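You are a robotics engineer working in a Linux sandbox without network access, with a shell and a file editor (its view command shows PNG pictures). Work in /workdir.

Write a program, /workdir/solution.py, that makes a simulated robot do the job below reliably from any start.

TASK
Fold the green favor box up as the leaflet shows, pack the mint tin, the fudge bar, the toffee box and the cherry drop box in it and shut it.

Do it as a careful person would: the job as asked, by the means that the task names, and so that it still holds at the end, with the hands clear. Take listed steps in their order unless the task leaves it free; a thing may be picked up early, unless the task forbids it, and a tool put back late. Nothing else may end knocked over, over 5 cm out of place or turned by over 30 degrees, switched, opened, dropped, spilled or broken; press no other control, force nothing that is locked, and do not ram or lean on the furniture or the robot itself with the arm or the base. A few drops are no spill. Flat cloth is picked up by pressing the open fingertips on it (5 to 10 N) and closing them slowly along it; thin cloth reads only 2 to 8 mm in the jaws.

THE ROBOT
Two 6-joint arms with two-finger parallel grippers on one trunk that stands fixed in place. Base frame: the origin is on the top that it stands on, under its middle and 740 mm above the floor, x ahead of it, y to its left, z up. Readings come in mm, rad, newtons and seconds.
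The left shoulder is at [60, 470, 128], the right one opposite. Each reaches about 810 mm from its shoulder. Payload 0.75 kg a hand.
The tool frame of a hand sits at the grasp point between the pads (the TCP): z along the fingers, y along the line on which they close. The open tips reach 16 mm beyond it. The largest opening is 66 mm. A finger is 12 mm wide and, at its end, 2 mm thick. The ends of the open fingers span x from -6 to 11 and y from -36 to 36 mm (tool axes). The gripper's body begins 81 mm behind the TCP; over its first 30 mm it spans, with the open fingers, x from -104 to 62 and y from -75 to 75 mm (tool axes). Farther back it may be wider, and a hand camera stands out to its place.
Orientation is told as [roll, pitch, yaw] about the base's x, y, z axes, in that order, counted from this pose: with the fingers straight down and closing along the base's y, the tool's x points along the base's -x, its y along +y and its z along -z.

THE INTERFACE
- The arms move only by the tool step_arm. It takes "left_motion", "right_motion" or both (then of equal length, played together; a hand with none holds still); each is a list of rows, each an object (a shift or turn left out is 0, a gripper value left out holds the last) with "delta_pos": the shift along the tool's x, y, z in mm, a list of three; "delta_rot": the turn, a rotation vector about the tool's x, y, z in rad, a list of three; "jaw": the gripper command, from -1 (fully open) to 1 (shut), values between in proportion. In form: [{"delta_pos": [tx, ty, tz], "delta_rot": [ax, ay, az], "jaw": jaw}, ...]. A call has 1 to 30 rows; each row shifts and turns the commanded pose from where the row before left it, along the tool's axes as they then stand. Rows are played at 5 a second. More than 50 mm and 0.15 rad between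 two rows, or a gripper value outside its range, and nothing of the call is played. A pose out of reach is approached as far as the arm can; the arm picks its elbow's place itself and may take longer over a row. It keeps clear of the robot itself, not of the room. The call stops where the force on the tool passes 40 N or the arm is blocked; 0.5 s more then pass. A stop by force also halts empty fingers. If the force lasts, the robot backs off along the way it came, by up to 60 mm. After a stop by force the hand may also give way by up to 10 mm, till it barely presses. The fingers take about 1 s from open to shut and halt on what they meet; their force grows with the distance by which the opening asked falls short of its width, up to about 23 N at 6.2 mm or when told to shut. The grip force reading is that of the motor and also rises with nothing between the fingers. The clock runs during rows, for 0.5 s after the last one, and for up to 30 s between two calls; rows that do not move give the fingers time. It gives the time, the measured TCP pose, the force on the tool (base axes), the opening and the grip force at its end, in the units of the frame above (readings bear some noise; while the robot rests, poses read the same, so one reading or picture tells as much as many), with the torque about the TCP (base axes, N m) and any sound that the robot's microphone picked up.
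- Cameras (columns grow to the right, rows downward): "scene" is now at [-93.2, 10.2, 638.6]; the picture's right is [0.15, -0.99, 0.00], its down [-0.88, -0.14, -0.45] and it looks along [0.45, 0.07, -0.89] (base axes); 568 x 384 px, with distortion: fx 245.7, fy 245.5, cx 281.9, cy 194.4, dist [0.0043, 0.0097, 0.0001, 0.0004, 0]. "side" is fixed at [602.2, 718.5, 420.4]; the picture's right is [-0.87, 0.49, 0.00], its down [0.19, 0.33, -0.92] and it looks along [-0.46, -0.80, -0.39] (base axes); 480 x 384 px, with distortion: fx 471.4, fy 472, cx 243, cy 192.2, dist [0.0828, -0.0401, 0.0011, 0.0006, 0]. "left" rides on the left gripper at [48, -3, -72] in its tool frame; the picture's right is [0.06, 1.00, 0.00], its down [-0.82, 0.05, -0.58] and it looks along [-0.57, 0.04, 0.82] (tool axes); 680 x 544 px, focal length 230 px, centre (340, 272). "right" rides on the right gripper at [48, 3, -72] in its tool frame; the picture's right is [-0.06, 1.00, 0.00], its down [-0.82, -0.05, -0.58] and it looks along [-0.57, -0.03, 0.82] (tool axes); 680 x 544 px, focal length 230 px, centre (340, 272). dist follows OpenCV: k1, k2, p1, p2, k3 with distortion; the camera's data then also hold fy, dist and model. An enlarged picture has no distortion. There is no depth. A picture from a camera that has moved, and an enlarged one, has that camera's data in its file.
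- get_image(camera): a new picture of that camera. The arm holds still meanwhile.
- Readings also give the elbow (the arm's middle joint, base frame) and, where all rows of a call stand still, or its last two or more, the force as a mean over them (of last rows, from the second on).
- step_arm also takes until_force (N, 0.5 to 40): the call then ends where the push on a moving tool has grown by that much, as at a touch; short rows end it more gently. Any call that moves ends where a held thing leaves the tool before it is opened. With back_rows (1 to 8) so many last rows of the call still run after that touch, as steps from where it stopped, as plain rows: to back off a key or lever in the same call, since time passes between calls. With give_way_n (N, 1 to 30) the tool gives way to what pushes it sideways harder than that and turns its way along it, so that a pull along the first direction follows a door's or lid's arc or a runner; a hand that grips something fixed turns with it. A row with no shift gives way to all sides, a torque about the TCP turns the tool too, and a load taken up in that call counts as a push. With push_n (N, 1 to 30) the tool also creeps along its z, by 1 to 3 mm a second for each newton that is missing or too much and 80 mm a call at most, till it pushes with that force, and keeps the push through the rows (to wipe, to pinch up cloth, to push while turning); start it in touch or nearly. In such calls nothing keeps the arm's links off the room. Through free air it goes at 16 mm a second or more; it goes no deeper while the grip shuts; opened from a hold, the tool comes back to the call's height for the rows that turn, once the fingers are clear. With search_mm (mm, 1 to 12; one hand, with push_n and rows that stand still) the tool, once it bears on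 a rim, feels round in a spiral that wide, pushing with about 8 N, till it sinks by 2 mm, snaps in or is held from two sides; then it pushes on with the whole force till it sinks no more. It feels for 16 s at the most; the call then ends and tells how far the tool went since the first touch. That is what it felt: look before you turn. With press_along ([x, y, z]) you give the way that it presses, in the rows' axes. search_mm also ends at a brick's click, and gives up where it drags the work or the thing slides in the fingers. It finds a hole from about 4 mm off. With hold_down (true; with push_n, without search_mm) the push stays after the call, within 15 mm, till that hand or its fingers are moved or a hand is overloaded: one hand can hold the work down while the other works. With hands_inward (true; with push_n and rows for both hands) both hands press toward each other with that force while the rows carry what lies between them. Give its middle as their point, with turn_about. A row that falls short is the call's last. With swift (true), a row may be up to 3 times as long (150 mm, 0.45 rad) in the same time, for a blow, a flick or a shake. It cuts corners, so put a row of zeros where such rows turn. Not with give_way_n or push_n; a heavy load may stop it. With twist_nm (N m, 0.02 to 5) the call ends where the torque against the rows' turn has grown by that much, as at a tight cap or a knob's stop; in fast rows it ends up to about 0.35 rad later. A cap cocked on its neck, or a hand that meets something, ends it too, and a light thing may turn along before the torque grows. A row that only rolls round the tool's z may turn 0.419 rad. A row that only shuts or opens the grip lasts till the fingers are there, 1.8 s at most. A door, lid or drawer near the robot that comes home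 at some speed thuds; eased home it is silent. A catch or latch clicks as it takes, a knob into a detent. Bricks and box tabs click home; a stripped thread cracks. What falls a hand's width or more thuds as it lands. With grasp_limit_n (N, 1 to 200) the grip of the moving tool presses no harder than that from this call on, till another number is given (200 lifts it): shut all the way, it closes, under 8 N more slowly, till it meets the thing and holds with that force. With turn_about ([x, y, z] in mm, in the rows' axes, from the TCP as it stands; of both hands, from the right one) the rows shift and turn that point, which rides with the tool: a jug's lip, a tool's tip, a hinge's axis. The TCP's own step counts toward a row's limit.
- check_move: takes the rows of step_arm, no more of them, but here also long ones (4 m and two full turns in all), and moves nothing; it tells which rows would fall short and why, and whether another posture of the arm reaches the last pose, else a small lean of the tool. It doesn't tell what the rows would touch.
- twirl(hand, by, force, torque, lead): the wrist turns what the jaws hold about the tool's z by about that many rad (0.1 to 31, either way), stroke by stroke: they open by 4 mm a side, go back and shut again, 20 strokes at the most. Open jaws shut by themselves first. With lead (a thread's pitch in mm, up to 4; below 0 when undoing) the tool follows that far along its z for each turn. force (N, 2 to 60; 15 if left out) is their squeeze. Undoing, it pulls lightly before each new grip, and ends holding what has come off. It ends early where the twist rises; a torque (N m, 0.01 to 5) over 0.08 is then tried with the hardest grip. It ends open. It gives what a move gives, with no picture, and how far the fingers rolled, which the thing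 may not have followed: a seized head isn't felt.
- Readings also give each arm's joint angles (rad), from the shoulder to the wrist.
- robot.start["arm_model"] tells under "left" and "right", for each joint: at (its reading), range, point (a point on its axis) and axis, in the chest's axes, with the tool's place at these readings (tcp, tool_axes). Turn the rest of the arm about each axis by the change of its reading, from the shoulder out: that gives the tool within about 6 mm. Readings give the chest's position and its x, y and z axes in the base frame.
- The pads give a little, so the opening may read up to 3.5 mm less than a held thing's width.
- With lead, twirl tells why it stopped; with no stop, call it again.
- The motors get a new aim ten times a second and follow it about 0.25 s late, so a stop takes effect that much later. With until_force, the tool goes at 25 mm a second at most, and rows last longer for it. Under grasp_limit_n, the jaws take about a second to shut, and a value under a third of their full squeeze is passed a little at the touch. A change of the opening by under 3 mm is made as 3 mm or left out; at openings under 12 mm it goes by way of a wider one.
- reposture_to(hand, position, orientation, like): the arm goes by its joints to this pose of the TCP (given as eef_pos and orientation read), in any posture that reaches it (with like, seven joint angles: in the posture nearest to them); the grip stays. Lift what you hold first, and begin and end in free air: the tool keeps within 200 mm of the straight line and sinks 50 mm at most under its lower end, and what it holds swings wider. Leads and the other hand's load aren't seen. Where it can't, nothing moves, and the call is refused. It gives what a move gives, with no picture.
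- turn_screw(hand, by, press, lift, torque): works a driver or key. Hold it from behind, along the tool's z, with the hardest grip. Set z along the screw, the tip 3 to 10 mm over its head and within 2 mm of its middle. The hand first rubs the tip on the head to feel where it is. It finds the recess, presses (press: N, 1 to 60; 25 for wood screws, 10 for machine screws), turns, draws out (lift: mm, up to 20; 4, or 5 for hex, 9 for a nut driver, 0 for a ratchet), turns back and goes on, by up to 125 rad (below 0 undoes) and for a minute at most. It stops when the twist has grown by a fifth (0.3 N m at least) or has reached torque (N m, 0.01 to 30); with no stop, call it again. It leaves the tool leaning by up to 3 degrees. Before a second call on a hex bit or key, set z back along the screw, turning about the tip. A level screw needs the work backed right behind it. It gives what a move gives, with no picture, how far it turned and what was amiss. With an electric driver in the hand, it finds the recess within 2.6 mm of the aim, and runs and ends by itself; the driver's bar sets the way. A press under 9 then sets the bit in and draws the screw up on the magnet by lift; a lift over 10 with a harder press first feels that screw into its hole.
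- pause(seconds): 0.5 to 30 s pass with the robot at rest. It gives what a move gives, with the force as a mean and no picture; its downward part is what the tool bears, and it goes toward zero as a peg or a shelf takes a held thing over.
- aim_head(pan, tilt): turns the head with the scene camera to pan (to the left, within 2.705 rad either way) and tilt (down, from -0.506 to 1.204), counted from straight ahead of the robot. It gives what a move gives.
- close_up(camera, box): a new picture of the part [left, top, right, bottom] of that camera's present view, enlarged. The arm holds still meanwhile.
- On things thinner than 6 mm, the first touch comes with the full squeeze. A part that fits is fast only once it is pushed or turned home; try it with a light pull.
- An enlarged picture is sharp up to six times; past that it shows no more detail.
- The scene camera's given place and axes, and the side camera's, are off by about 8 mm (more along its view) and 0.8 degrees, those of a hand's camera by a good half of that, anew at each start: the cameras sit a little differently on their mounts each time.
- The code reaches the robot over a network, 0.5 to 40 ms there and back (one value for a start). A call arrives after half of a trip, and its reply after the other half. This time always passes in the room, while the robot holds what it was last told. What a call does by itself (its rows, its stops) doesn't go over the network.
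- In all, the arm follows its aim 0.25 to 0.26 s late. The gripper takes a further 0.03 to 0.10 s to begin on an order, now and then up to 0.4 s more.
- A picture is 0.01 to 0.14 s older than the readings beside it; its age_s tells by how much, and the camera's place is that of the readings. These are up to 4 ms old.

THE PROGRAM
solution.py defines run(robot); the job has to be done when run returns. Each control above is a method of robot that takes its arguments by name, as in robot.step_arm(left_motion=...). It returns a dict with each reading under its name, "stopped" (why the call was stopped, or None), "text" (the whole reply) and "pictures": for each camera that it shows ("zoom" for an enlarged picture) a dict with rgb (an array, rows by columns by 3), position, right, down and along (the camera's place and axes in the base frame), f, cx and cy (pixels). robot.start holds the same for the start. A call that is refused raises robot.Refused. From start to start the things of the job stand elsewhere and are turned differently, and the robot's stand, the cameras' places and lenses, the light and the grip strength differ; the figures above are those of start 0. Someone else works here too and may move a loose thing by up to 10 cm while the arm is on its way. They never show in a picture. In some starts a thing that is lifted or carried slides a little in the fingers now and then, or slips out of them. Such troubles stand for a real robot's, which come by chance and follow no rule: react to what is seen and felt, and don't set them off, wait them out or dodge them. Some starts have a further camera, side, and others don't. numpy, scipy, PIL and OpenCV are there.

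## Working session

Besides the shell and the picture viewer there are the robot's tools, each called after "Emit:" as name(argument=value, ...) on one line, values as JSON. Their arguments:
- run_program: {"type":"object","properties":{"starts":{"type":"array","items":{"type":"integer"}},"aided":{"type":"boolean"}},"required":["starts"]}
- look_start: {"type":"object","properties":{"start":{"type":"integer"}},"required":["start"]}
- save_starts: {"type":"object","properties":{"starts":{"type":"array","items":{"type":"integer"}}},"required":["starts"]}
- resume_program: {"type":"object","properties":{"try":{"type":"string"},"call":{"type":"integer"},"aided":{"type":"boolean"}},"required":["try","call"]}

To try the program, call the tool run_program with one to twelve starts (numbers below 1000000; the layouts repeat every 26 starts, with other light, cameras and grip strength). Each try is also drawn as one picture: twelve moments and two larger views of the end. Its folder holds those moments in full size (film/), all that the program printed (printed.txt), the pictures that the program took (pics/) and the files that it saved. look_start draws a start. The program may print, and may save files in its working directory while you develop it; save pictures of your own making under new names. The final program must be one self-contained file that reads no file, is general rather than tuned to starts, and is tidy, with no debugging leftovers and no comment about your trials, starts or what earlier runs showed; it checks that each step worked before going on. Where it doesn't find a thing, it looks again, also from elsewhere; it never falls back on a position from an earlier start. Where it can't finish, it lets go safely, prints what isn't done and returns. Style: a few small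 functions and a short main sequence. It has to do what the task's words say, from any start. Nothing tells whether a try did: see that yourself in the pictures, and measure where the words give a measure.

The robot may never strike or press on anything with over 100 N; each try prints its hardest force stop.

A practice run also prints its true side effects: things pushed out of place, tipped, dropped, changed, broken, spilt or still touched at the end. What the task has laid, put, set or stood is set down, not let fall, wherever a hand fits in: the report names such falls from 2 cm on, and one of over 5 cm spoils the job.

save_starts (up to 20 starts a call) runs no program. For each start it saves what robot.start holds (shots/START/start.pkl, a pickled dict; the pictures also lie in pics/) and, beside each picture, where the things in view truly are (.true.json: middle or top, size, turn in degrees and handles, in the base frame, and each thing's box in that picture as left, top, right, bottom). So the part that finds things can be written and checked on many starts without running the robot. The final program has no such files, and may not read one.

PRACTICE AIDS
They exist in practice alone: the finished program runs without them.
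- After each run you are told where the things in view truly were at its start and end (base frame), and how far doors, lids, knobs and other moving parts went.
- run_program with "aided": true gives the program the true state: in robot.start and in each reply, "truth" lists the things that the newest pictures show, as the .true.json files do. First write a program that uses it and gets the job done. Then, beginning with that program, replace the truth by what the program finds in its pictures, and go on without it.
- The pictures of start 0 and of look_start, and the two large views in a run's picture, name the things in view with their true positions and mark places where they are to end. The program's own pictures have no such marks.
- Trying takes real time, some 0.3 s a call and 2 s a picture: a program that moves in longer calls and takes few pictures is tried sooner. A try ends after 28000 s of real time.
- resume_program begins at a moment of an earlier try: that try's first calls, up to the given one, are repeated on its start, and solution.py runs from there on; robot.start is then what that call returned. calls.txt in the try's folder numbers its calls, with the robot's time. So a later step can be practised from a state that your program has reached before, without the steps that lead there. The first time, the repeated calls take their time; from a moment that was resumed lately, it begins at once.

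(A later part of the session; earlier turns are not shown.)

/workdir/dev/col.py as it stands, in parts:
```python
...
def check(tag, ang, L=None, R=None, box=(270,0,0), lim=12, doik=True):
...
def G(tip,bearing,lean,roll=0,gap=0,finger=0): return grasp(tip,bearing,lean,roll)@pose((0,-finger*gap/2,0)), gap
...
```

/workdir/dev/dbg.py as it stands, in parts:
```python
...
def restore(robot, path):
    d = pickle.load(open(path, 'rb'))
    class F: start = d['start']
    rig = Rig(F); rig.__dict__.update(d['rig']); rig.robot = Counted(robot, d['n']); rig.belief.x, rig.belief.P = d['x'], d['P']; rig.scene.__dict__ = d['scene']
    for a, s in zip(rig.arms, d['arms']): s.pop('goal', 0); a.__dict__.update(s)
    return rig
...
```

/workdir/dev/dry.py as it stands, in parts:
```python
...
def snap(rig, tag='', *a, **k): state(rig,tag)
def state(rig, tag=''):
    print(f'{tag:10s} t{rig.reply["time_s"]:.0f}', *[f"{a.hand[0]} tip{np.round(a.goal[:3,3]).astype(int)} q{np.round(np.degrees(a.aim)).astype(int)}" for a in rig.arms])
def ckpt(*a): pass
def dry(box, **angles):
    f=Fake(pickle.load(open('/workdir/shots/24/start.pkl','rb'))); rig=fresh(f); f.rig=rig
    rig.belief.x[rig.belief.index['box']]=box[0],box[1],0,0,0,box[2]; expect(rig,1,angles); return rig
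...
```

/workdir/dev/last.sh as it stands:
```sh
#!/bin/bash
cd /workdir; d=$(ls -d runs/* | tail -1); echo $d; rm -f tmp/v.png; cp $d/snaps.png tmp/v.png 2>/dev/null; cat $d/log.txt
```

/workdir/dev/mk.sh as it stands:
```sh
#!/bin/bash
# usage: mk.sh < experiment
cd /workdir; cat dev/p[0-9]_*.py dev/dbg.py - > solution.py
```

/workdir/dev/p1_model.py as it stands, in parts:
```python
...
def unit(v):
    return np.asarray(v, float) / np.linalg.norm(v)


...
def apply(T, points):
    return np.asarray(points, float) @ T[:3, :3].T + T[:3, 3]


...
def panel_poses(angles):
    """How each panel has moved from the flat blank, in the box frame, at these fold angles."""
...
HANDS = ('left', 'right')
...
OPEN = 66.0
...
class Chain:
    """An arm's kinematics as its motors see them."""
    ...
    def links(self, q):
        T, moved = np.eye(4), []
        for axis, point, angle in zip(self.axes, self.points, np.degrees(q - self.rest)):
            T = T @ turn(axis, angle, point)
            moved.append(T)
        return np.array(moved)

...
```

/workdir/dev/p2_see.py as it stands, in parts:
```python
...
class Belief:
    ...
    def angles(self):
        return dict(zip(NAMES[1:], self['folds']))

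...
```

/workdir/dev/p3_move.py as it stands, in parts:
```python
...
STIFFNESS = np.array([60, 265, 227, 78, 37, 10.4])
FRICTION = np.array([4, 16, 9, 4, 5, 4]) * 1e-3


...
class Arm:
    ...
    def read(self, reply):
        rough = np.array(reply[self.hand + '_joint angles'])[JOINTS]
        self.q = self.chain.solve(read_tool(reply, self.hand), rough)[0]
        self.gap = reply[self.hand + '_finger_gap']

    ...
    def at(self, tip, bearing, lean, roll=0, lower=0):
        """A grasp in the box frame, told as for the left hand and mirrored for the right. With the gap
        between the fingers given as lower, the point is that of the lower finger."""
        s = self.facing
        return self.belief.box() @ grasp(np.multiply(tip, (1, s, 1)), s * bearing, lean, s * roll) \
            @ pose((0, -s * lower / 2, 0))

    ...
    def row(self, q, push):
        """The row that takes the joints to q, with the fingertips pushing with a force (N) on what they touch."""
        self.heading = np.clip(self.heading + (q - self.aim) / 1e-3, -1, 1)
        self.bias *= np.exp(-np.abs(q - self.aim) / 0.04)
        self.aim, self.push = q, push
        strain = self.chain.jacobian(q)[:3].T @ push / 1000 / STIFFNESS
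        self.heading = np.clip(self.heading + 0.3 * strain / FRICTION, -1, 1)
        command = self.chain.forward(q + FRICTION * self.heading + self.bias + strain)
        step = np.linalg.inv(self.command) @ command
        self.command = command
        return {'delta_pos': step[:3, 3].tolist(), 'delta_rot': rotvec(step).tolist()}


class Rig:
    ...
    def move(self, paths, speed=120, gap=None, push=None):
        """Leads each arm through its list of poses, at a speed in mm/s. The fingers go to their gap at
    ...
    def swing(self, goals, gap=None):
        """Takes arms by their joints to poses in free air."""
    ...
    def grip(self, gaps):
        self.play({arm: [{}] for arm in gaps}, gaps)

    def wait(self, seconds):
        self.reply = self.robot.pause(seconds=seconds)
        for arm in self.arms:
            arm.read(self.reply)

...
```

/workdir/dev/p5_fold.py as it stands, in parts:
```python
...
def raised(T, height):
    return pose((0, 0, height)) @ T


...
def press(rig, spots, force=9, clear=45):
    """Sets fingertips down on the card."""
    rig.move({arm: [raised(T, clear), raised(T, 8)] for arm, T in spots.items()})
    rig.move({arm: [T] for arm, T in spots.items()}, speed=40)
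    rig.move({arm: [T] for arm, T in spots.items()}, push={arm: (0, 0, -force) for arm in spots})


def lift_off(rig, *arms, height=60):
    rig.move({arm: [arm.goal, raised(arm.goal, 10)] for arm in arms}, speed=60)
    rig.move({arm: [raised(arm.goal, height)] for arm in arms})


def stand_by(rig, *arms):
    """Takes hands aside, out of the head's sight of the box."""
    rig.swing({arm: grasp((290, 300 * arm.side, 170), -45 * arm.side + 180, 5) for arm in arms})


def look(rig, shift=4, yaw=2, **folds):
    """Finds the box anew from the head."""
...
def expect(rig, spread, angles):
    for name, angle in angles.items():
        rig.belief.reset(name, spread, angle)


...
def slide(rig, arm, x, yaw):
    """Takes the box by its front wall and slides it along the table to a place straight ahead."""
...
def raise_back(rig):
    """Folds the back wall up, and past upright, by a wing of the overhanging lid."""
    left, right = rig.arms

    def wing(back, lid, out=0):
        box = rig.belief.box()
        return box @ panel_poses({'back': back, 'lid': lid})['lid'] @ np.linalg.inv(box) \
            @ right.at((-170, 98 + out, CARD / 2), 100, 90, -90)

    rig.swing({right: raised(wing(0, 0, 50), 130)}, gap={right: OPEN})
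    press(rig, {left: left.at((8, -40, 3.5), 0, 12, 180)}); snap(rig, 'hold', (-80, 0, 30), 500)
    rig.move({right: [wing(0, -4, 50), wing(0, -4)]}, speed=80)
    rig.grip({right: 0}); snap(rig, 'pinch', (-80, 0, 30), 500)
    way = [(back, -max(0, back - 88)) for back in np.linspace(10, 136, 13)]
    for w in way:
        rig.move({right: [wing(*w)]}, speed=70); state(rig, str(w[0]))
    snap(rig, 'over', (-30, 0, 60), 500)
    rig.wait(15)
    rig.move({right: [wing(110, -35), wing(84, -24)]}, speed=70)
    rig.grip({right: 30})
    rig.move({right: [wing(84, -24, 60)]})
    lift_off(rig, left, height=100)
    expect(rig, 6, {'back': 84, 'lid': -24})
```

View /workdir/tmp/v.png

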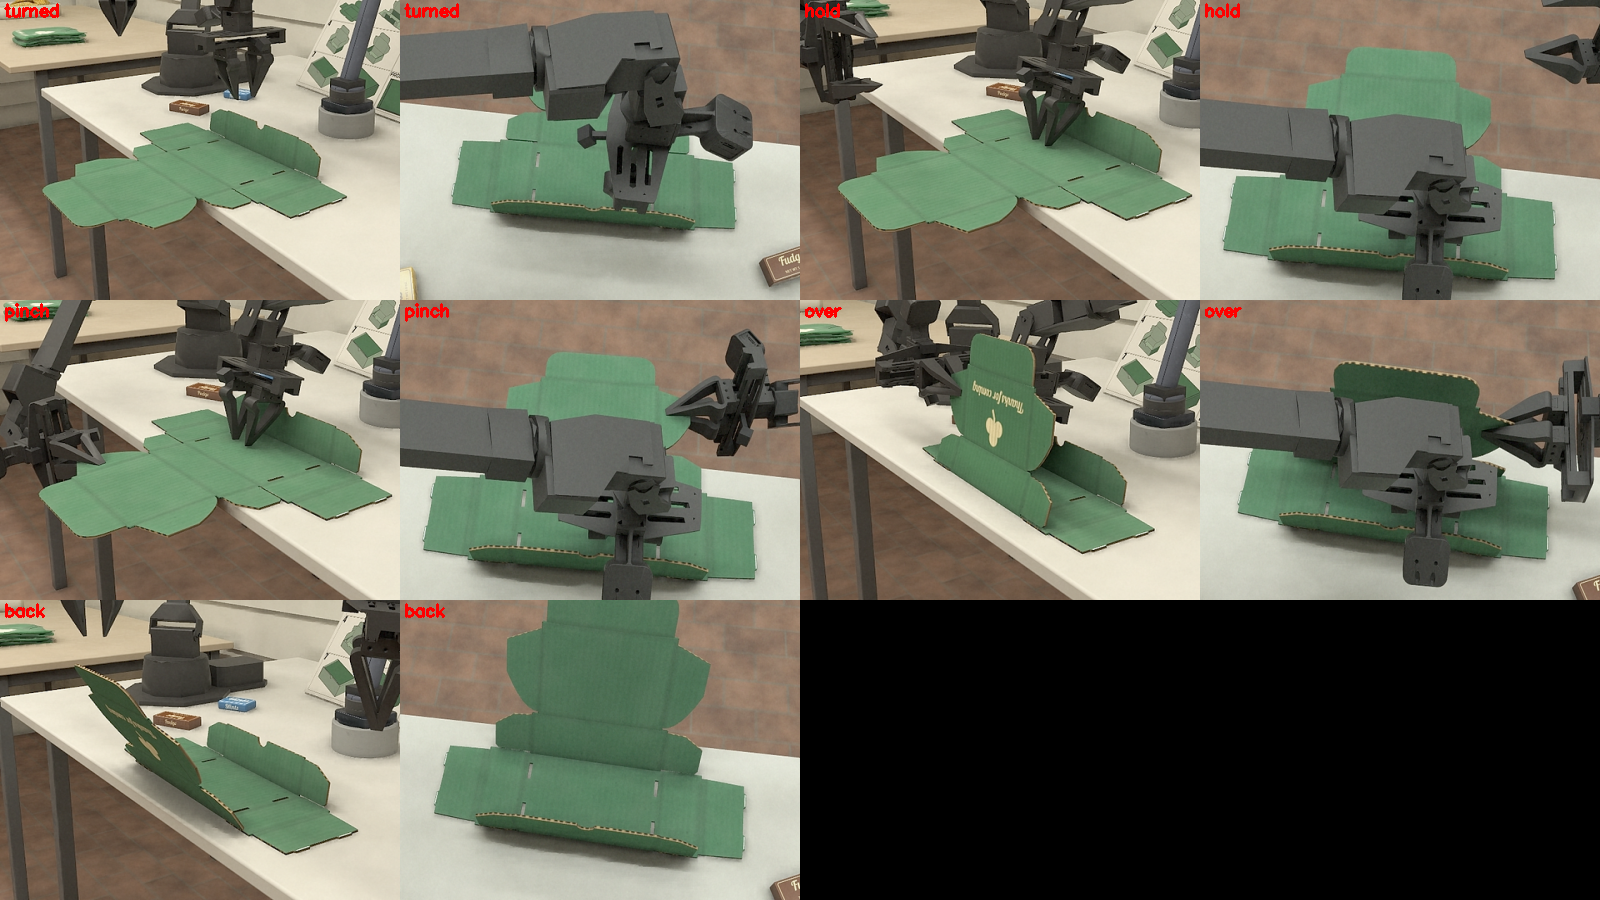

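```bash
cd /workdir; cat > tmp/c.py <<'E'
import pickle, glob
exec(open('dev/p1_model.py').read())
np.set_printoptions(precision=0, suppress=True, linewidth=220)
ST = pickle.load(open('/workdir/shots/24/start.pkl','rb')); CH = {h: Chain(ST,h) for h in HANDS}
rows=[]
for f in sorted(glob.glob('runs/*/trace.pkl'))[-3:]:
    for t in pickle.load(open(f,'rb')):
        if np.abs(t['push']).max()>0 or 'tip' not in t: continue
        ch=CH[t['hand']]; L=ch.links(t['q']); sh=ch.points[1]
        el=apply(L[1],ch.points[2]); w=apply(L[3],ch.points[4]); d=unit(apply(L[0],sh+X*0+ch.points[4]*(1,1,0)-sh*(1,1,0))-sh)
        tip=t['tip'][:3,3]; h=w+0.45*(tip-w)
        rows.append((t['hand']=='left',(el-sh)@d,(w-sh)@d,(h-sh)@d,*t['heading'],*((t['sent']-t['q'])*1000)))
R=np.array(rows); print(len(R))
for j in range(6):
    print('joint',j)
    for sg in (1,-1):
        m=R[:,4+j]*sg>0.99; S=R[m]; key=S[:,3] if j!=2 else S[:,3]-S[:,1]; o=np.argsort(key)
        if j in (1,2): print('  ',sg,' '.join(f"{'rl'[int(S[i,0])]}{key[i]:.0f}:{S[i,10+j]:.0f}" for i in o))
        else: print('  ',sg,np.percentile(S[:,10+j],[10,25,50,75,90]))
E
python3 tmp/c.py
```

```text
83
joint 0
   1 [-2.  0.  4.  6. 12.]
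   -1 [-5. -5. -3. -1.  2.]
joint 1
   1 r282:20 r313:5 r328:16 r333:31 r336:24 r343:13 r361:17 r362:19 r364:12 r375:10 l382:16 r383:10 l383:22 l384:14 r388:8 r389:7 r394:13 r397:16 l431:16 l434:16 r435:13 l435:13 l436:21 r461:17 r462:13 l485:16 l489:10 l490:16 r505:15 l513:10 l514:8 l514:11 l515:6 l521:13 l521:14 l523:6 l528:9 l534:3 r534:8 l534:11 r540:11
   -1 r274:-10 r276:-10 l277:-12 l277:-12 r279:-24 r341:-10 r344:-17 r347:-16 r350:-20 r353:-18 r365:-21 r383:-26 l393:-25 l394:-25 r398:-22 r399:-23 r402:-31 r418:-32 r433:-34 l434:-20 r445:-38 r455:-35 r459:-31 r463:-10 r489:-31 r508:-35 l512:-19 l512:-27 l513:-28 r514:-32 l515:-32 l521:-28 l521:-28 l521:-20 l523:-34 l524:-22 l525:-23 l526:-34 l533:-30 l536:-40
joint 2
   1 r189:10 r193:9 r194:9 r197:17 r204:17 r208:9 r209:18 r210:14 r214:15 r216:16 r219:11 r220:16 r221:11 r223:16 r224:10 r225:13 r244:8 r249:3 l252:2 r252:19 l255:1 r261:22 r266:20 l273:12 l275:7 l279:6 l281:16 l282:-2 l283:-1 r284:11 l286:7 l286:18 l286:11 l287:3 l288:20 l288:5 l288:13 l302:1 l302:0 r302:12 r304:10 r306:14
   -1 r179:-13 r180:-7 r197:-6 r198:-7 r204:-10 r218:-7 r218:-1 r219:-7 r219:-8 r228:-9 r232:-7 r234:-5 l234:-3 l238:-8 r239:-4 r240:-9 l255:-11 r259:-6 r279:-14 l279:-16 l282:-12 l282:-11 l282:-13 r282:-5 l283:-19 l286:-3 l286:-5 l287:-10 l287:-10 l291:-6 l291:-11 r292:-12 l294:-14 l297:-10 l297:-11 r298:0 l298:-13 l302:-5 r303:-18 l319:-20
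joint 3
   1 [-9.  0.  4.  8. 18.]
   -1 [-15. -10.  -5.   5.  10.]
joint 4
   1 [1. 2. 5. 8. 9.]
   -1 [-15.  -9.  -4.  -1.   3.]
joint 5
   1 [-8. -1.  3.  8. 12.]
   -1 [-13.  -9.  -3.   3.  12.]
```

```bash
cd /workdir; cat > tmp/c.py <<'E'
exec(open('/workdir/dev/col.py').read())
box=(230,0,180)
H=G((0,-40,3),-90,16,180,66)
A={'front':83,'back':83,'lid':-33,'front ear-':85,'back ear-':85}
for end,nm in ((1,'front'),(-1,'back')):
    for e in (0,40,80,120,150):
        a=dict(A); a[nm+' ear+']=e
        if end<0: a['front ear+']=85
        p=apply(panel_poses(a)[nm+' ear+'],(end*70,124,-4))
        b=90-end*(30-0.42*e)
        check(f'{nm}{e}',a,L=H if e in(0,150) else None,R=G(p,b,40,0),box=box,lim=8)
A.update({'front ear+':88,'back ear+':88,'outer-':90,'top-':90,'inner-':90})
for (y,z,lean,gap,o,t) in ((204,0,50,66,0,0),(175,44,50,66,0,30),(175,6,50,0,10,13),(135,48,50,0,50,13),(96,42,50,0,90,13),(96,40,50,45,90,27),(96,36,30,45,90,45),(96,32,8,45,90,62),(96,28,5,12,90,90)):
    a=dict(A); a.update({'outer+':o,'top+':t,'inner+':t})
    check(f'side{y},{z}',a,L=H,R=G((0,y,z),90,lean,90,gap,1),box=box,lim=8)
E
python3 tmp/c.py | sed 's/L:q[^|]*r[0-9]*/L:/'
```

```text
front0 L:ail/wing-:6 | R:q[  80.   -0.  145. -102.   13.  117.] r235 f+/front ear+:1 f-/front ear+:-6 | hands 100 cam-f+
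front40 R:q[  65.    0.  143.  110.    8. -119.] r244 f+/front ear+:0 f-/front ear+:-2
front80 R:q[  56.    6.  135.   77.   24. -106.] r284 f+/front ear+:-0 f-/front ear+:-1
front120 R:q[  54.   12.  124.   64.   37. -108.] r331 f+/front ear+:-0 f-/front ear+:0 rail/wing+:7
front150 L:ail/wing-:6 | R:q[  54.   17.  117.   57.   45. -111.] r363 f+/front ear+:-0 f-/front ear+:0 rail/lid:6 rail/wing+:4 | hands 54 cam-f-
back0 L:ail/wing-:6 | R:q[  37.   20.  113.   52.   54. -117.] r380 f+/back ear+:-5 f-/back ear+:1 f-u/wing+:7 | hands 100 cam-f-
back40 R:q[  42.   12.  125.   63.   39. -111.] r327 f+/back ear+:-2 f-/back ear+:0
back80 R:q[  52.    8.  131.   75.   22. -102.] r301 f+/back ear+:-1 f-/back ear+:-0
back120 R:q[ 61.   9. 130.  75.   6. -82.] r305 f+/front ear+:6 f+/back ear+:0 f-/back ear+:0
back150 L:ail/wing-:6 | R:q[ 66.  12. 126. -66.   6.  72.] r323 f+/front ear+:4 f+/back ear+:0 f+u/front ear+:3 f-/back ear+:-0 | hands 54 cam-f+
side204,0 L:ail/wing-:6 | R:q[ 36.   1. 151.  98.  39. 128.] r212 f+/table-2 | hands 146 cam-f-
side175,44 L:ail/wing-:6 | R:q[ 42.  -6. 145.  86.  35. 150.] r241 f+/inner+:-1 | hands 130 cam-f-
side175,6 L:ail/wing-:6 | R:q[ 38.   6. 150. 106.  39. 120.] r214 f-/inner+:-3 | hands 146 cam-f-
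side135,48 L:ail/wing-:6 | R:q[ 46.  -0. 144.  96.  33. 140.] r247 f+/top+:2 f+/inner+:2 f-/top+:2 f-/inner+:1 | hands 120 cam-f-
side96,42 L:ail/wing-:6 | R:q[ 51.   5. 138. 101.  29. 140.] r274 f+/front ear+:3 f+/back ear+:3 f+/outer+:1 f-/front ear+:3 f-/back ear+:3 f-/outer+:-0 f-/top+:4 | hands 80 cam-f-
side96,40 L:ail/wing-:6 | R:q[ 53.   4. 135.  95.  27. 148.] r288 f+/front ear+:3 f+/back ear+:3 f+/outer+:1 f-/inner+:-2 | hands 62 cam-f-
side96,36 L:ail/wing-:6 | R:q[  60.    7.  121.   31.   29. -145.] r349 f+/front ear+:2 f+/back ear+:2 f+/outer+:1 f-/inner+:-2 | hands 48 cam-f-
side96,32 L:ail/wing-:6 | R:q[  66.   16.  103.    4.   53. -117.] r421 f+/front ear+:2 f+/back ear+:2 f+/outer+:1 f+/top+:4 f-/inner+:2 | hands 28 cam-rail
side96,28 L:ail/wing-:6 | R:q[  65.   16.  105.    3.   54. -116.] r415 f+/front ear+:3 f+/back ear+:3 f+/outer+:1 f+/top+:4 f+/inner+:8 f-/front ear+:4 f-/back ear+:5 f-/outer+:5 f-/top+:-2 f-/inner+:-2 | hands 36 cam-rail
```

```bash
cd /workdir; python3 - <<'E'
s=open('dev/p3_move.py').read()
s=s.replace("""FRICTION = np.array([4, 16, 9, 4, 5, 4]) * 1e-3
""","""FRICTION = np.array([4, 16, 10, 4, 5, 4]) * 1e-3
""")
s=s.replace("""        command = self.chain.forward(q + FRICTION * self.heading + self.bias + strain)
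""","""        lag = FRICTION * self.heading
        reach = np.hypot(*(apply(self.chain.forward(q), (0, 0, -100)) - self.chain.points[1])[:2])
        lag[1] += (reach - 330) * (2.2e-5 * self.heading[1] - 5.5e-5)
        command = self.chain.forward(q + lag + self.bias + strain)
""")
open('dev/p3_move.py','w').write(s)
s=open('dev/p5_fold.py').read()
a=s.index("    rig.swing({right: raised(wing(0, 0, 50)")
s=s[:a]+'''    hold = left.at((14, -40, 3.5), 0, 14, 180)
    rig.swing({left: raised(hold, 75), right: raised(wing(0, 0, 50), 130)}, gap={left: OPEN, right: OPEN})
    press(rig, {left: hold})
    rig.move({right: [wing(0, -4, 50), wing(0, -4)]}, speed=80)
    rig.grip({right: 0})
    forward = rig.belief.box()[:3, 0]
    rig.move({right: [wing(back, 0) for back in np.linspace(10, 80, 7)]}, speed=70, push={right: Z}); state(rig, '80')
    rig.move({right: [wing(95, -15), wing(110, -33)]}, speed=40, push={right: 3 * forward - 2 * Z}); state(rig, '110')
    rig.move({right: [wing(123, -46), wing(137, -60)]}, speed=40, push={right: 2.5 * forward - 6 * Z})
    snap(rig, 'over', (-30, 0, 60), 500, ('side',))
    rig.wait(18)
    rig.move({right: [wing(110, -45), wing(84, -33)]}, speed=70); state(rig, 'eased')
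    rig.grip({right: 30})
    rig.move({right: [wing(84, -33, 60)]})
    lift_off(rig, left, height=100)
    stand_by(rig, left, right)
    expect(rig, 6, {'back': 84, 'lid': -33})


def hold_down(rig, arm):
    spot = arm.at((0, 48, 3.5), 90, 17, 180)
    rig.swing({arm: raised(spot, 75)}, gap={arm: OPEN})
    press(rig, {arm: spot}, 6)


def fold_ear(rig, arm, wall):
    name = f"{wall} ear{'+' if arm.facing > 0 else '-'}"
    end = 1 if wall == 'front' else -1

    def finger(angle):
        ear = panel_poses({**rig.belief.angles(), name: angle})[name]
        x, y, _ = apply(ear, (end * 82, arm.facing * 130, -9.5))
        return arm.at((x, abs(y), 23), 90 - 45 * (end < 0), 8, 180 + 45 * (end < 0))

    rig.swing({arm: raised(finger(-12), 55)}, gap={arm: 0})
    rig.move({arm: [finger(-12)]}); snap(rig, name, (0, 50 * arm.facing, 40), 350, ('side',))
    for k in ((10, 30, 50), (70, 90, 110), (130, 145), (160,)):
        rig.move({arm: [finger(angle) for angle in k]}, speed=70); state(rig, str(k[-1]))
    rig.wait(5); snap(rig, name, (0, 50 * arm.facing, 40), 350, ('side',))
    rig.move({arm: [finger(angle) for angle in (140, 115, 90, 70)]})
    rig.move({arm: [raised(arm.goal, 55)]}); state(rig, 'rest')
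    expect(rig, 10, {name: 82})


def fold_ears(rig):
    for arm, other in (rig.arms, rig.arms[::-1]):
        hold_down(rig, other)
        for wall in ('back', 'front'):
            fold_ear(rig, arm, wall)
        lift_off(rig, other, height=75)
    stand_by(rig, *rig.arms)
'''
open('dev/p5_fold.py','w').write(s)
E
cat > tmp/e.py <<'E'
def experiment(robot):
    rig = restore(robot, '/workdir/runs/019_start24/ck_turned.pkl'); L, R = rig.arms; edge = 350
    raise_back(rig); look(rig); snap(rig, 'back', (-30, 0, 60), 500, ('side',))
    slide(rig, L, 230, -180); stand_by(rig, L); look(rig, 6, 3); state(rig, 'slid'); ckpt(rig, 'back')
    fold_ears(rig); look(rig); snap(rig, 'ears', (-30, 0, 60), 500); ckpt(rig, 'ears')
E
dev/mk.sh < tmp/e.py; python3 dev/dry.py <<'E' | grep -v '^[0-9]' | cut -c1-150
for edge in (300,415):
    rig=dry((edge-90,0,-180), front=81); L,R=rig.arms
    try:
        raise_back(rig); slide(rig,L,230,-180); stand_by(rig,L)
        if edge==300: fold_ears(rig)
    except Failed as e: print('FAILED',e)
E
```

```text
over       t22 l tip[196 -40   4] q[ 81  40  72 -15  67 -93] r tip[239 -98  99] q[  40   12  143  122   66 -145]
eased      t42 l tip[196 -40   4] q[ 81  40  72 -15  67 -93] r tip[309 -98 103] q[  30   20  128  106   71 -110]
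gripped    t57 l tip[150 -32  30] q[ 80  37  70   0  73 -10] r tip[ 290 -300  170] q[ 36 -16 115   1  76  -9]
back ear-  t80 l tip[306 127  23] q[ 55  16 107  -2  49 146] r tip[230 -48   4] q[ 64  19 108  12  38 146]
back ear-  t90 l tip[263  56  23] q[ 65  22  97  -3  53 157] r tip[230 -48   4] q[ 64  19 108  12  38 146]
rest       t92 l tip[253 114  78] q[ 63   8 107  -3  58 154] r tip[230 -48   4] q[ 64  19 108  12  38 146]
front ear- t94 l tip[153 127  23] q[ 73   5 123   3  44 161] r tip[230 -48   4] q[ 64  19 108  12  38 146]
front ear- t103 l tip[195  56  23] q[ 70  18 104   3  51 158] r tip[230 -48   4] q[ 64  19 108  12  38 146]
rest       t106 l tip[205 114  78] q[ 66   5 111   4  57 154] r tip[230 -48   4] q[ 64  19 108  12  38 146]
back ear+  t115 l tip[230  48   4] q[ 64  19 108  12  38 146] r tip[ 306 -127   23] q[ 55  16 107  -2  49 146]
back ear+  t124 l tip[230  48   4] q[ 64  19 108  12  38 146] r tip[263 -56  23] q[ 65  22  97  -3  53 157]
rest       t126 l tip[230  48   4] q[ 64  19 108  12  38 146] r tip[ 253 -114   78] q[ 63   8 107  -3  58 154]
front ear+ t129 l tip[230  48   4] q[ 64  19 108  12  38 146] r tip[ 153 -127   23] q[ 73   5 123   3  44 161]
front ear+ t138 l tip[230  48   4] q[ 64  19 108  12  38 146] r tip[195 -56  23] q[ 70  18 104   3  51 158]
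rest       t140 l tip[230  48   4] q[ 64  19 108  12  38 146] r tip[ 205 -114   78] q[ 66   5 111   4  57 154]
over       t22 l tip[311 -40   4] q[  69   46   60  -14   70 -107] r tip[354 -98  99] q[  28   22  122  106   67 -132]
eased      t42 l tip[311 -40   4] q[  69   46   60  -14   70 -107] r tip[424 -98 103] q[ 22  32 103  96  73 -96]
gripped    t57 l tip[265 -32  30] q[ 68  44  57   0  79 -22] r tip[ 290 -300  170] q[ 36 -16 115   1  76  -9]
```

Emit:
resume_program(try="019_start24", call=59, aided=true)

```text
start 24: the program ran to its end; ended at 256 s after 90 calls; force stops 0; side effects: none; picture: runs/020_start24/film.png
truly, at the start (base frame, mm): green favor box middle [223.0, -11.0, 2.0], turned 93.0 degrees; mint tin middle [26.0, -306.0, 9.0], turned 116.0 degrees; green favor box inside top [219.0, -11.0, 3.0], turned 93.0 degrees; fudge bar middle [167.0, -274.0, 9.0], turned -66.0 degrees; toffee box middle [62.0, 231.0, 9.0], turned -8.0 degrees; cherry drop box middle [72.0, 339.0, 9.0], turned 111.0 degrees; green favor box left front ear middle [308.0, -120.0, 2.0], turned to -0.0 degrees (shut 90.0, open 0.0); green favor box right front ear middle [296.0, 107.0, 2.0], turned to -0.0 degrees (shut 90.0, open 0.0); green favor box left outer wall middle [230.0, -131.0, 2.0], turned to -0.0 degrees (shut 90.0, open 0.0); green favor box left wall top middle [231.0, -161.0, 2.0], turned to 0.0 degrees (shut 90.0, open 0.0); green favor box left inner wall middle [233.0, -190.0, 2.0], turned to 0.0 degrees (shut 90.0, open 0.0); green favor box right outer wall middle [216.0, 109.0, 2.0], turned to -0.0 degrees (shut 90.0, open 0.0); green favor box right wall top middle [215.0, 139.0, 2.0], turned to 0.0 degrees (shut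 90.0, open 0.0); green favor box front wall middle [303.0, -7.0, 2.0], turned to 0.0 degrees (shut 90.0, open 0.0); green favor box right inner wall middle [213.0, 168.0, 2.0], turned to 0.0 degrees (shut 90.0, open 0.0); green favor box left back ear middle [150.0, -129.0, 2.0], turned to 0.0 degrees (shut 90.0, open 0.0)
truly, at the end (base frame, mm): green favor box middle [221.0, 4.0, 2.0], turned -89.0 degrees; mint tin middle [26.0, -306.0, 9.0], turned 116.0 degrees; green favor box inside top [225.0, 4.0, 3.0], turned -89.0 degrees; fudge bar middle [167.0, -274.0, 9.0], turned -66.0 degrees; toffee box middle [62.0, 249.0, 9.0], turned 19.0 degrees; cherry drop box middle [72.0, 339.0, 9.0], turned 111.0 degrees; green favor box left lid wing middle [334.0, 107.0, 84.0], turned to -1.3 degrees (shut 90.0, open 0.0); green favor box left inner wall middle [218.0, 183.0, 3.0], turned to -0.0 degrees (shut 90.0, open 0.0); green favor box right lid wing middle [337.0, -95.0, 85.0], turned to -1.3 degrees (shut 90.0, open 0.0); green favor box right inner wall middle [224.0, -175.0, 2.0], turned to -0.0 degrees (shut 90.0, open 0.0); green favor box left wall top middle [219.0, 154.0, 2.0], turned to -0.0 degrees (shut 90.0, open 0.0); green favor box right wall top middle [223.0, -146.0, 2.0], turned to -0.0 degrees (shut 90.0, open 0.0); green favor box left back ear middle [263.0, 107.0, 32.0], turned to 57.6 degrees (shut 90.0, open 0.0); green favor box right back ear middle [263.0, -85.0, 33.0], turned to 89.2 degrees (shut 90.0, open 0.0); green favor box left outer wall middle [219.0, 124.0, 2.0], turned to 0.8 degrees (shut 90.0, open 0.0); green favor box right outer wall middle [223.0, -116.0, 2.0], turned to 0.1 degrees (shut 90.0, open 0.0)
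truly, parts that move: green favor box left front ear turns from 90 (shut) to 0 (open) degrees: -0 at the start, -1.1 to 150.4 on the way, 67.6 at the end; green favor box right front ear turns from 90 (shut) to 0 (open) degrees: -0 at the start, -1.1 to 152.5 on the way, 88.9 at the end; green favor box left outer wall turns from 90 (shut) to 0 (open) degrees: -0 at the start, -0 to 1 on the way, 0.8 at the end; green favor box left wall top turns from 90 (shut) to 0 (open) degrees: 0 at the start, 0 to 0 on the way, -0 at the end; green favor box left inner wall turns from 90 (shut) to 0 (open) degrees: 0 at the start, 0 to 0 on the way, -0 at the end; green favor box right outer wall turns from 90 (shut) to 0 (open) degrees: -0 at the start, -0 to 0.5 on the way, 0.1 at the end; green favor box right wall top turns from 90 (shut) to 0 (open) degrees: 0 at the start, 0 to 0 on the way, -0 at the end; green favor box front wall turns from 90 (shut) to 0 (open) degrees: 0 at the start, 0 to 90.1 on the way, 76 at the end
```

```bash
cd /workdir; dev/last.sh | cut -c1-270
```

```text
runs/020_start24
80         L[14.8 40.9  4.2] e[0.8 0.9 0.7] F[ 0 -7 18] g65 R[-74.   96.7 115.8] e[ 0.2 -1.3  0. ] F[ 8  8 -7] g2 | box[252.0, 3.0, 2.0]y-181t0 wing+=-2 front=81 front ear+=-1 back=75 lid=4
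110        L[14.9 41.   4.2] e[0.9 0.9 0.7] F[ 1 -7 17] g65 R[-49.2  95.4 117.9] e[ 0.6 -2.6  5.2] F[11  6  0] g3 | box[252.0, 3.0, 2.0]y-181t0 wing+=-3 front=81 back=96 front ear+=-1 lid=-10
over       L[15.  41.   4.2] e[1.  0.9 0.7] F[ 1 -7 18] g65 R[-26.3  94.4 102.8] e[ 2.7 -3.6  3.9] F[ 3  1 11] g2 | box[252.0, 3.0, 2.0]y-181t0 wing+=-2 front=81 back=134 front ear+=-1 lid=-56
eased      L[15.1 40.9  4.3] e[1.1 0.9 0.8] F[ 1 -4 17] g65 R[-98.   98.6 102.8] e[ 1.   0.6 -0.5] F[-6 -2  0] g2 | box[252.0, 3.0, 2.0]y-181t0 wing+=-2 front=81 front ear+=-1 back=80 back ear+=-1 lid=-30
look 0.67 [ 252.8    0.7    0.    -0.     0.  -181.5] {'front': 81, 'back': 77, 'lid': -27}
back       L[ -30.1 -300.9  168.9] e[-0.7 -0.6 -1.1] F[ 4 -4  2] g66 R[-44.6 298.9 169.9] e[ 0.6 -0.5 -0.1] F[ 1  0 -4] g30 | box[252.0, 3.0, 2.0]y-181t0 wing+=-1 back ear+=-1 back ear-=-1
gripped    L[59.2 32.2 29. ] e[-0.9  0.2 -1. ] F[ 0 -2  0] g2 R[-46.  298.1 173.3] e[-0.9 -1.3  3.3] F[ 2  0 -2] g30 | box[246.0, 4.0, 2.0]y-181t0 front=90 front ear+=-1 back=76 back ear+=-1 front ear-=-1 lid=-30
look 0.46 [ 223.8    1.6   -0.    -0.     0.  -179.7] {'front': 81, 'back': 77, 'lid': -27}
slid       L[ -67.6 -296.9  167.7] e[ 0.2  1.  -2.3] F[ 5 -4  2] g30 R[-66.7 300.  174.8] e[-1.4 -1.8  4.8] F[ 2  1 -1] g30 | box[222.0, 4.0, 2.0]y-179t0 wing+=-1 back ear-=-1 back ear+=-1
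CKPT back call 89 t 168.0
back ear-  L[ -82.6 -126.1   27.7] e[-3.8  0.8  4.7] F[4 2 9] g0 R[ 1.2 46.9  4.1] e[ 1.2 -1.1  0.6] F[ 2  5 12] g66 | box[222.0, 3.0, 2.0]y-179t0 back ear-=-3 wing-=-1 front=81 front ear+=-1 back=69 back ear+=-1
50         L[ -41.2 -124.9   25.3] e[-3.9 -0.7  2.3] F[ 4 -5  1] g0 R[ 1.3 47.   4.1] e[ 1.3 -1.   0.6] F[ 4  5 13] g66 | box[222.0, 3.0, 2.0]y-179t0 back ear-=45 front=81 back=85 front ear+=-1 back ear+=-1 wing-=-1
110        L[-21.4 -88.3  23.4] e[-1.5 -1.6  0.4] F[-2  7  0] g0 R[ 1.3 47.1  4.1] e[ 1.3 -0.9  0.6] F[ 2  6 12] g66 | box[222.0, 3.0, 2.0]y-179t0 back ear-=108 front=81 back=85 front ear+=-1 front ear-=-1 back ear+=-1 wing-=-1
145        L[-30.5 -65.1  23.8] e[-1.5 -1.5  0.8] F[-3  7 -1] g0 R[ 1.3 47.1  4.1] e[ 1.3 -0.9  0.6] F[ 1  5 12] g66 | box[222.0, 3.0, 2.0]y-179t0 back ear-=140 back=74 front=81 front ear+=-1 back ear+=-1 front ear-=-1
160        L[-37.8 -57.   22.6] e[-1.  -0.9 -0.4] F[-4  8  0] g0 R[ 1.3 47.1  4.1] e[ 1.3 -0.9  0.6] F[ 1  5 12] g66 | box[222.0, 3.0, 2.0]y-179t0 back ear-=153 back=72 front=81 front ear+=-1 back ear+=-1 wing-=-1
back ear-  L[-38.9 -56.   23.2] e[-2.1  0.2  0.2] F[-4  4  0] g0 R[ 1.5 47.4  3.8] e[ 1.5 -0.6  0.3] F[ 2  4 13] g66 | box[222.0, 3.0, 2.0]y-179t0 back ear-=154 back=71 front=81 front ear+=-1 back ear+=-1 wing-=-1
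rest       L[ -28.1 -114.3   75. ] e[-0.8 -0.3 -3. ] F[ 1  1 -4] g0 R[ 1.6 47.5  3.8] e[ 1.6 -0.5  0.3] F[ 1  4 12] g66 | box[222.0, 3.0, 2.0]y-179t0 back ear-=90 front=81 front ear+=-1 back=71 back ear+=-1 wing-=-1
front ear- L[  77.6 -128.9   20.6] e[ 0.3 -2.1 -2.4] F[ 0 -1  3] g0 R[ 1.6 47.6  3.8] e[ 1.6 -0.4  0.3] F[ 1  5 11] g66 | box[222.0, 3.0, 2.0]y-179t0 front ear-=-1 front=81 front ear+=-1 back=71 back ear+=-1
50         L[  37.4 -125.4   23.1] e[ 2.1 -1.3  0.1] F[-4  6  1] g0 R[ 1.6 47.6  3.8] e[ 1.6 -0.4  0.3] F[ 1  4 12] g66 | box[222.0, 3.0, 2.0]y-179t0 front ear-=47 front=83 front ear+=-1 back=71 back ear+=-1 back ear-=90
110        L[ 17.4 -87.9  21.4] e[-0.2 -1.2 -1.6] F[-4  8  0] g0 R[ 1.6 47.7  3.8] e[ 1.6 -0.3  0.3] F[ 1  4 11] g66 | box[222.0, 3.0, 2.0]y-179t0 front ear-=105 back ear-=90 front=83 front ear+=-1 back=71 back ear+=-1
145        L[ 24.6 -65.6  23. ] e[-2.4 -2.   0. ] F[-1  8  0] g0 R[ 1.6 47.7  3.8] e[ 1.6 -0.3  0.3] F[ 1  4 11] g66 | box[222.0, 3.0, 2.0]y-179t0 front ear-=138 back ear-=90 front=78 front ear+=-1 back=71 back ear+=-1
160        L[ 32.4 -57.8  22.8] e[-2.3 -1.7 -0.2] F[-1  7  1] g0 R[ 1.6 47.7  3.8] e[ 1.6 -0.3  0.3] F[ 2  4 12] g66 | box[222.0, 3.0, 2.0]y-179t0 front ear-=150 front=76 back ear-=90 front ear+=-1 back=71 back ear+=-1
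front ear- L[ 32.6 -56.5  23.3] e[-2.1 -0.3  0.3] F[-2  4  0] g0 R[ 1.7 47.9  3.8] e[ 1.7 -0.1  0.3] F[ 1  3 12] g66 | box[222.0, 3.0, 2.0]y-179t0 front ear-=150 front=75 back ear-=90 front ear+=-1 back=71 back ear+=-1
rest       L[  26.1 -114.3   77. ] e[ 1.  -0.3 -1. ] F[-1  0 -4] g0 R[ 1.7 47.9  3.8] e[ 1.7 -0.1  0.3] F[ 1  3 12] g66 | box[222.0, 3.0, 2.0]y-179t0 front ear-=88 front=74 front ear+=-1 back=71 back ear+=-1 back ear-=90
back ear+  L[ -1.8 -49.9   5. ] e[-1.8 -1.9  1.5] F[ 2 -7 15] g66 R[-81.1 128.1  27.9] e[-2.2  1.2  4.9] F[4 1 7] g0 | box[222.0, 2.0, 2.0]y-179t0 back ear+=-2 back ear-=58 outer-=1 front ear-=57 wing+=-1 back=68 front=74
50         L[ -1.8 -49.9   5. ] e[-1.8 -1.9  1.5] F[ 1 -4 13] g66 R[-40.7 123.2  30. ] e[-3.5 -0.9  7. ] F[4 5 1] g0 | box[221.0, 2.0, 2.0]y-179t0 back ear+=52 outer-=1 front ear-=57 back ear-=30 wing+=-1 back=78 front=74
110        L[ -1.8 -50.    5.1] e[-1.8 -2.   1.6] F[ 2 -5 13] g66 R[-23.   86.5  23.9] e[-3.1 -0.1  0.9] F[-2 -8  0] g0 | box[221.0, 2.0, 2.0]y-179t0 back ear+=111 outer-=1 front ear-=57 back ear-=34 back=78 front ear+=-1 front=74
145        L[ -1.8 -50.    5.1] e[-1.8 -2.1  1.6] F[ 2 -4 13] g66 R[-29.8  64.2  24.4] e[-0.7  0.6  1.4] F[-5 -7  0] g0 | box[221.0, 2.0, 2.0]y-179t0 back ear+=140 outer-=1 front ear-=57 back ear-=51 back=73 front=74 wing+=-1
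160        L[ -1.8 -50.    5.1] e[-1.8 -2.1  1.6] F[ 2 -4 13] g66 R[-36.9  56.9  24.8] e[-0.1  0.7  1.8] F[-4 -7 -1] g0 | box[221.0, 2.0, 2.0]y-179t0 back ear+=152 back ear-=55 outer-=1 front ear-=57 back=71 front=74 wing+=-1
back ear+  L[ -1.7 -50.2   5.1] e[-1.7 -2.3  1.6] F[ 1 -4 13] g66 R[-37.9  55.6  25.3] e[-1.1 -0.6  2.3] F[-3 -6  0] g0 | box[221.0, 3.0, 2.0]y-179t0 back ear+=153 back ear-=56 outer-=1 front ear-=57 back=70 front=74 wing+=-1
rest       L[ -1.7 -50.3   5.1] e[-1.7 -2.4  1.6] F[ 2 -3 14] g66 R[-28.3 113.9  79.7] e[-1.  -0.2  1.7] F[ 0 -1 -4] g0 | box[221.0, 3.0, 2.0]y-179t0 back ear-=56 outer-=1 front ear-=57 back ear+=89 back=70 front=74 wing+=-1
front ear+ L[ -1.7 -50.3   5.1] e[-1.7 -2.4  1.6] F[ 1 -3 13] g66 R[ 77.7 126.8  23.7] e[ 0.4 -0.   0.7] F[0 0 6] g0 | box[221.0, 3.0, 2.0]y-179t0 front ear+=-1 back ear-=56 outer-=1 front ear-=57 back=70 front=74
50         L[ -1.7 -50.4   5.3] e[-1.7 -2.5  1.8] F[ 1 -4 14] g66 R[ 36.8 123.1  24.8] e[ 1.6 -1.   1.8] F[-4 -8  1] g0 | box[221.0, 3.0, 2.0]y-179t0 front ear+=52 back ear-=56 outer-=1 front ear-=42 front=80 back=70 back ear+=89
110        L[ -1.7 -50.4   5.3] e[-1.7 -2.5  1.8] F[ 1 -5 13] g66 R[17.7 86.9 24.4] e[0.  0.2 1.4] F[-4 -8  0] g0 | box[221.0, 3.0, 2.0]y-179t0 front ear+=107 back ear+=89 back ear-=56 outer-=1 front ear-=43 front=80 back=70
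145        L[ -1.7 -50.5   5.3] e[-1.7 -2.5  1.8] F[ 1 -3 14] g66 R[25.1 62.8 23.9] e[-1.9 -0.7  0.9] F[-1 -8  0] g0 | box[221.0, 3.0, 2.0]y-179t0 front ear+=141 back ear-=56 outer-=1 front ear-=47 back ear+=89 front=79 back=70
160        L[ -1.7 -50.6   5.3] e[-1.7 -2.6  1.7] F[ 1 -4 14] g66 R[33.  56.  23.6] e[-1.8 -0.2  0.6] F[-2 -7  0] g0 | box[221.0, 3.0, 2.0]y-179t0 front ear+=152 back ear-=56 outer-=1 front ear-=51 front=77 back ear+=89 back=70
front ear+ L[ -1.6 -50.7   5.3] e[-1.6 -2.7  1.7] F[ 1 -3 13] g66 R[33.1 54.8 23.8] e[-1.7 -1.4  0.8] F[-1 -5  0] g0 | box[221.0, 3.0, 2.0]y-179t0 front ear+=152 back ear-=56 outer-=1 front ear-=52 front=77 back ear+=89 back=70
rest       L[ -1.6 -50.7   5.3] e[-1.6 -2.7  1.7] F[ 1 -3 13] g66 R[ 23.9 113.5  76.9] e[-1.2 -0.5 -1.1] F[ 0 -1 -5] g0 | box[221.0, 3.0, 2.0]y-179t0 back ear-=56 outer-=1 front ear-=54 front ear+=89 back=70 front=76 back ear+=89
look 0.43 [ 223.4    2.1   -0.    -0.     0.  -179.9] {'front': 81, 'back': 77, 'lid': -27, 'front ear+': 82, 'back ear+': 82, 'front ear-': 82, 'back ear-': 82}
ears       L[ -66.7 -297.9  168.2] e[ 0.7 -0.2 -1.8] F[ 5 -4  1] g66 R[-65.1 302.2 169.1] e[ 0.8 -0.1 -0.9] F[5 4 1] g0 | box[221.0, 4.0, 2.0]y-179t0 wing-=-1 wing+=-1 back ear-=58 back ear+=89 outer-=1
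CKPT ears call 149 t 255.8
```

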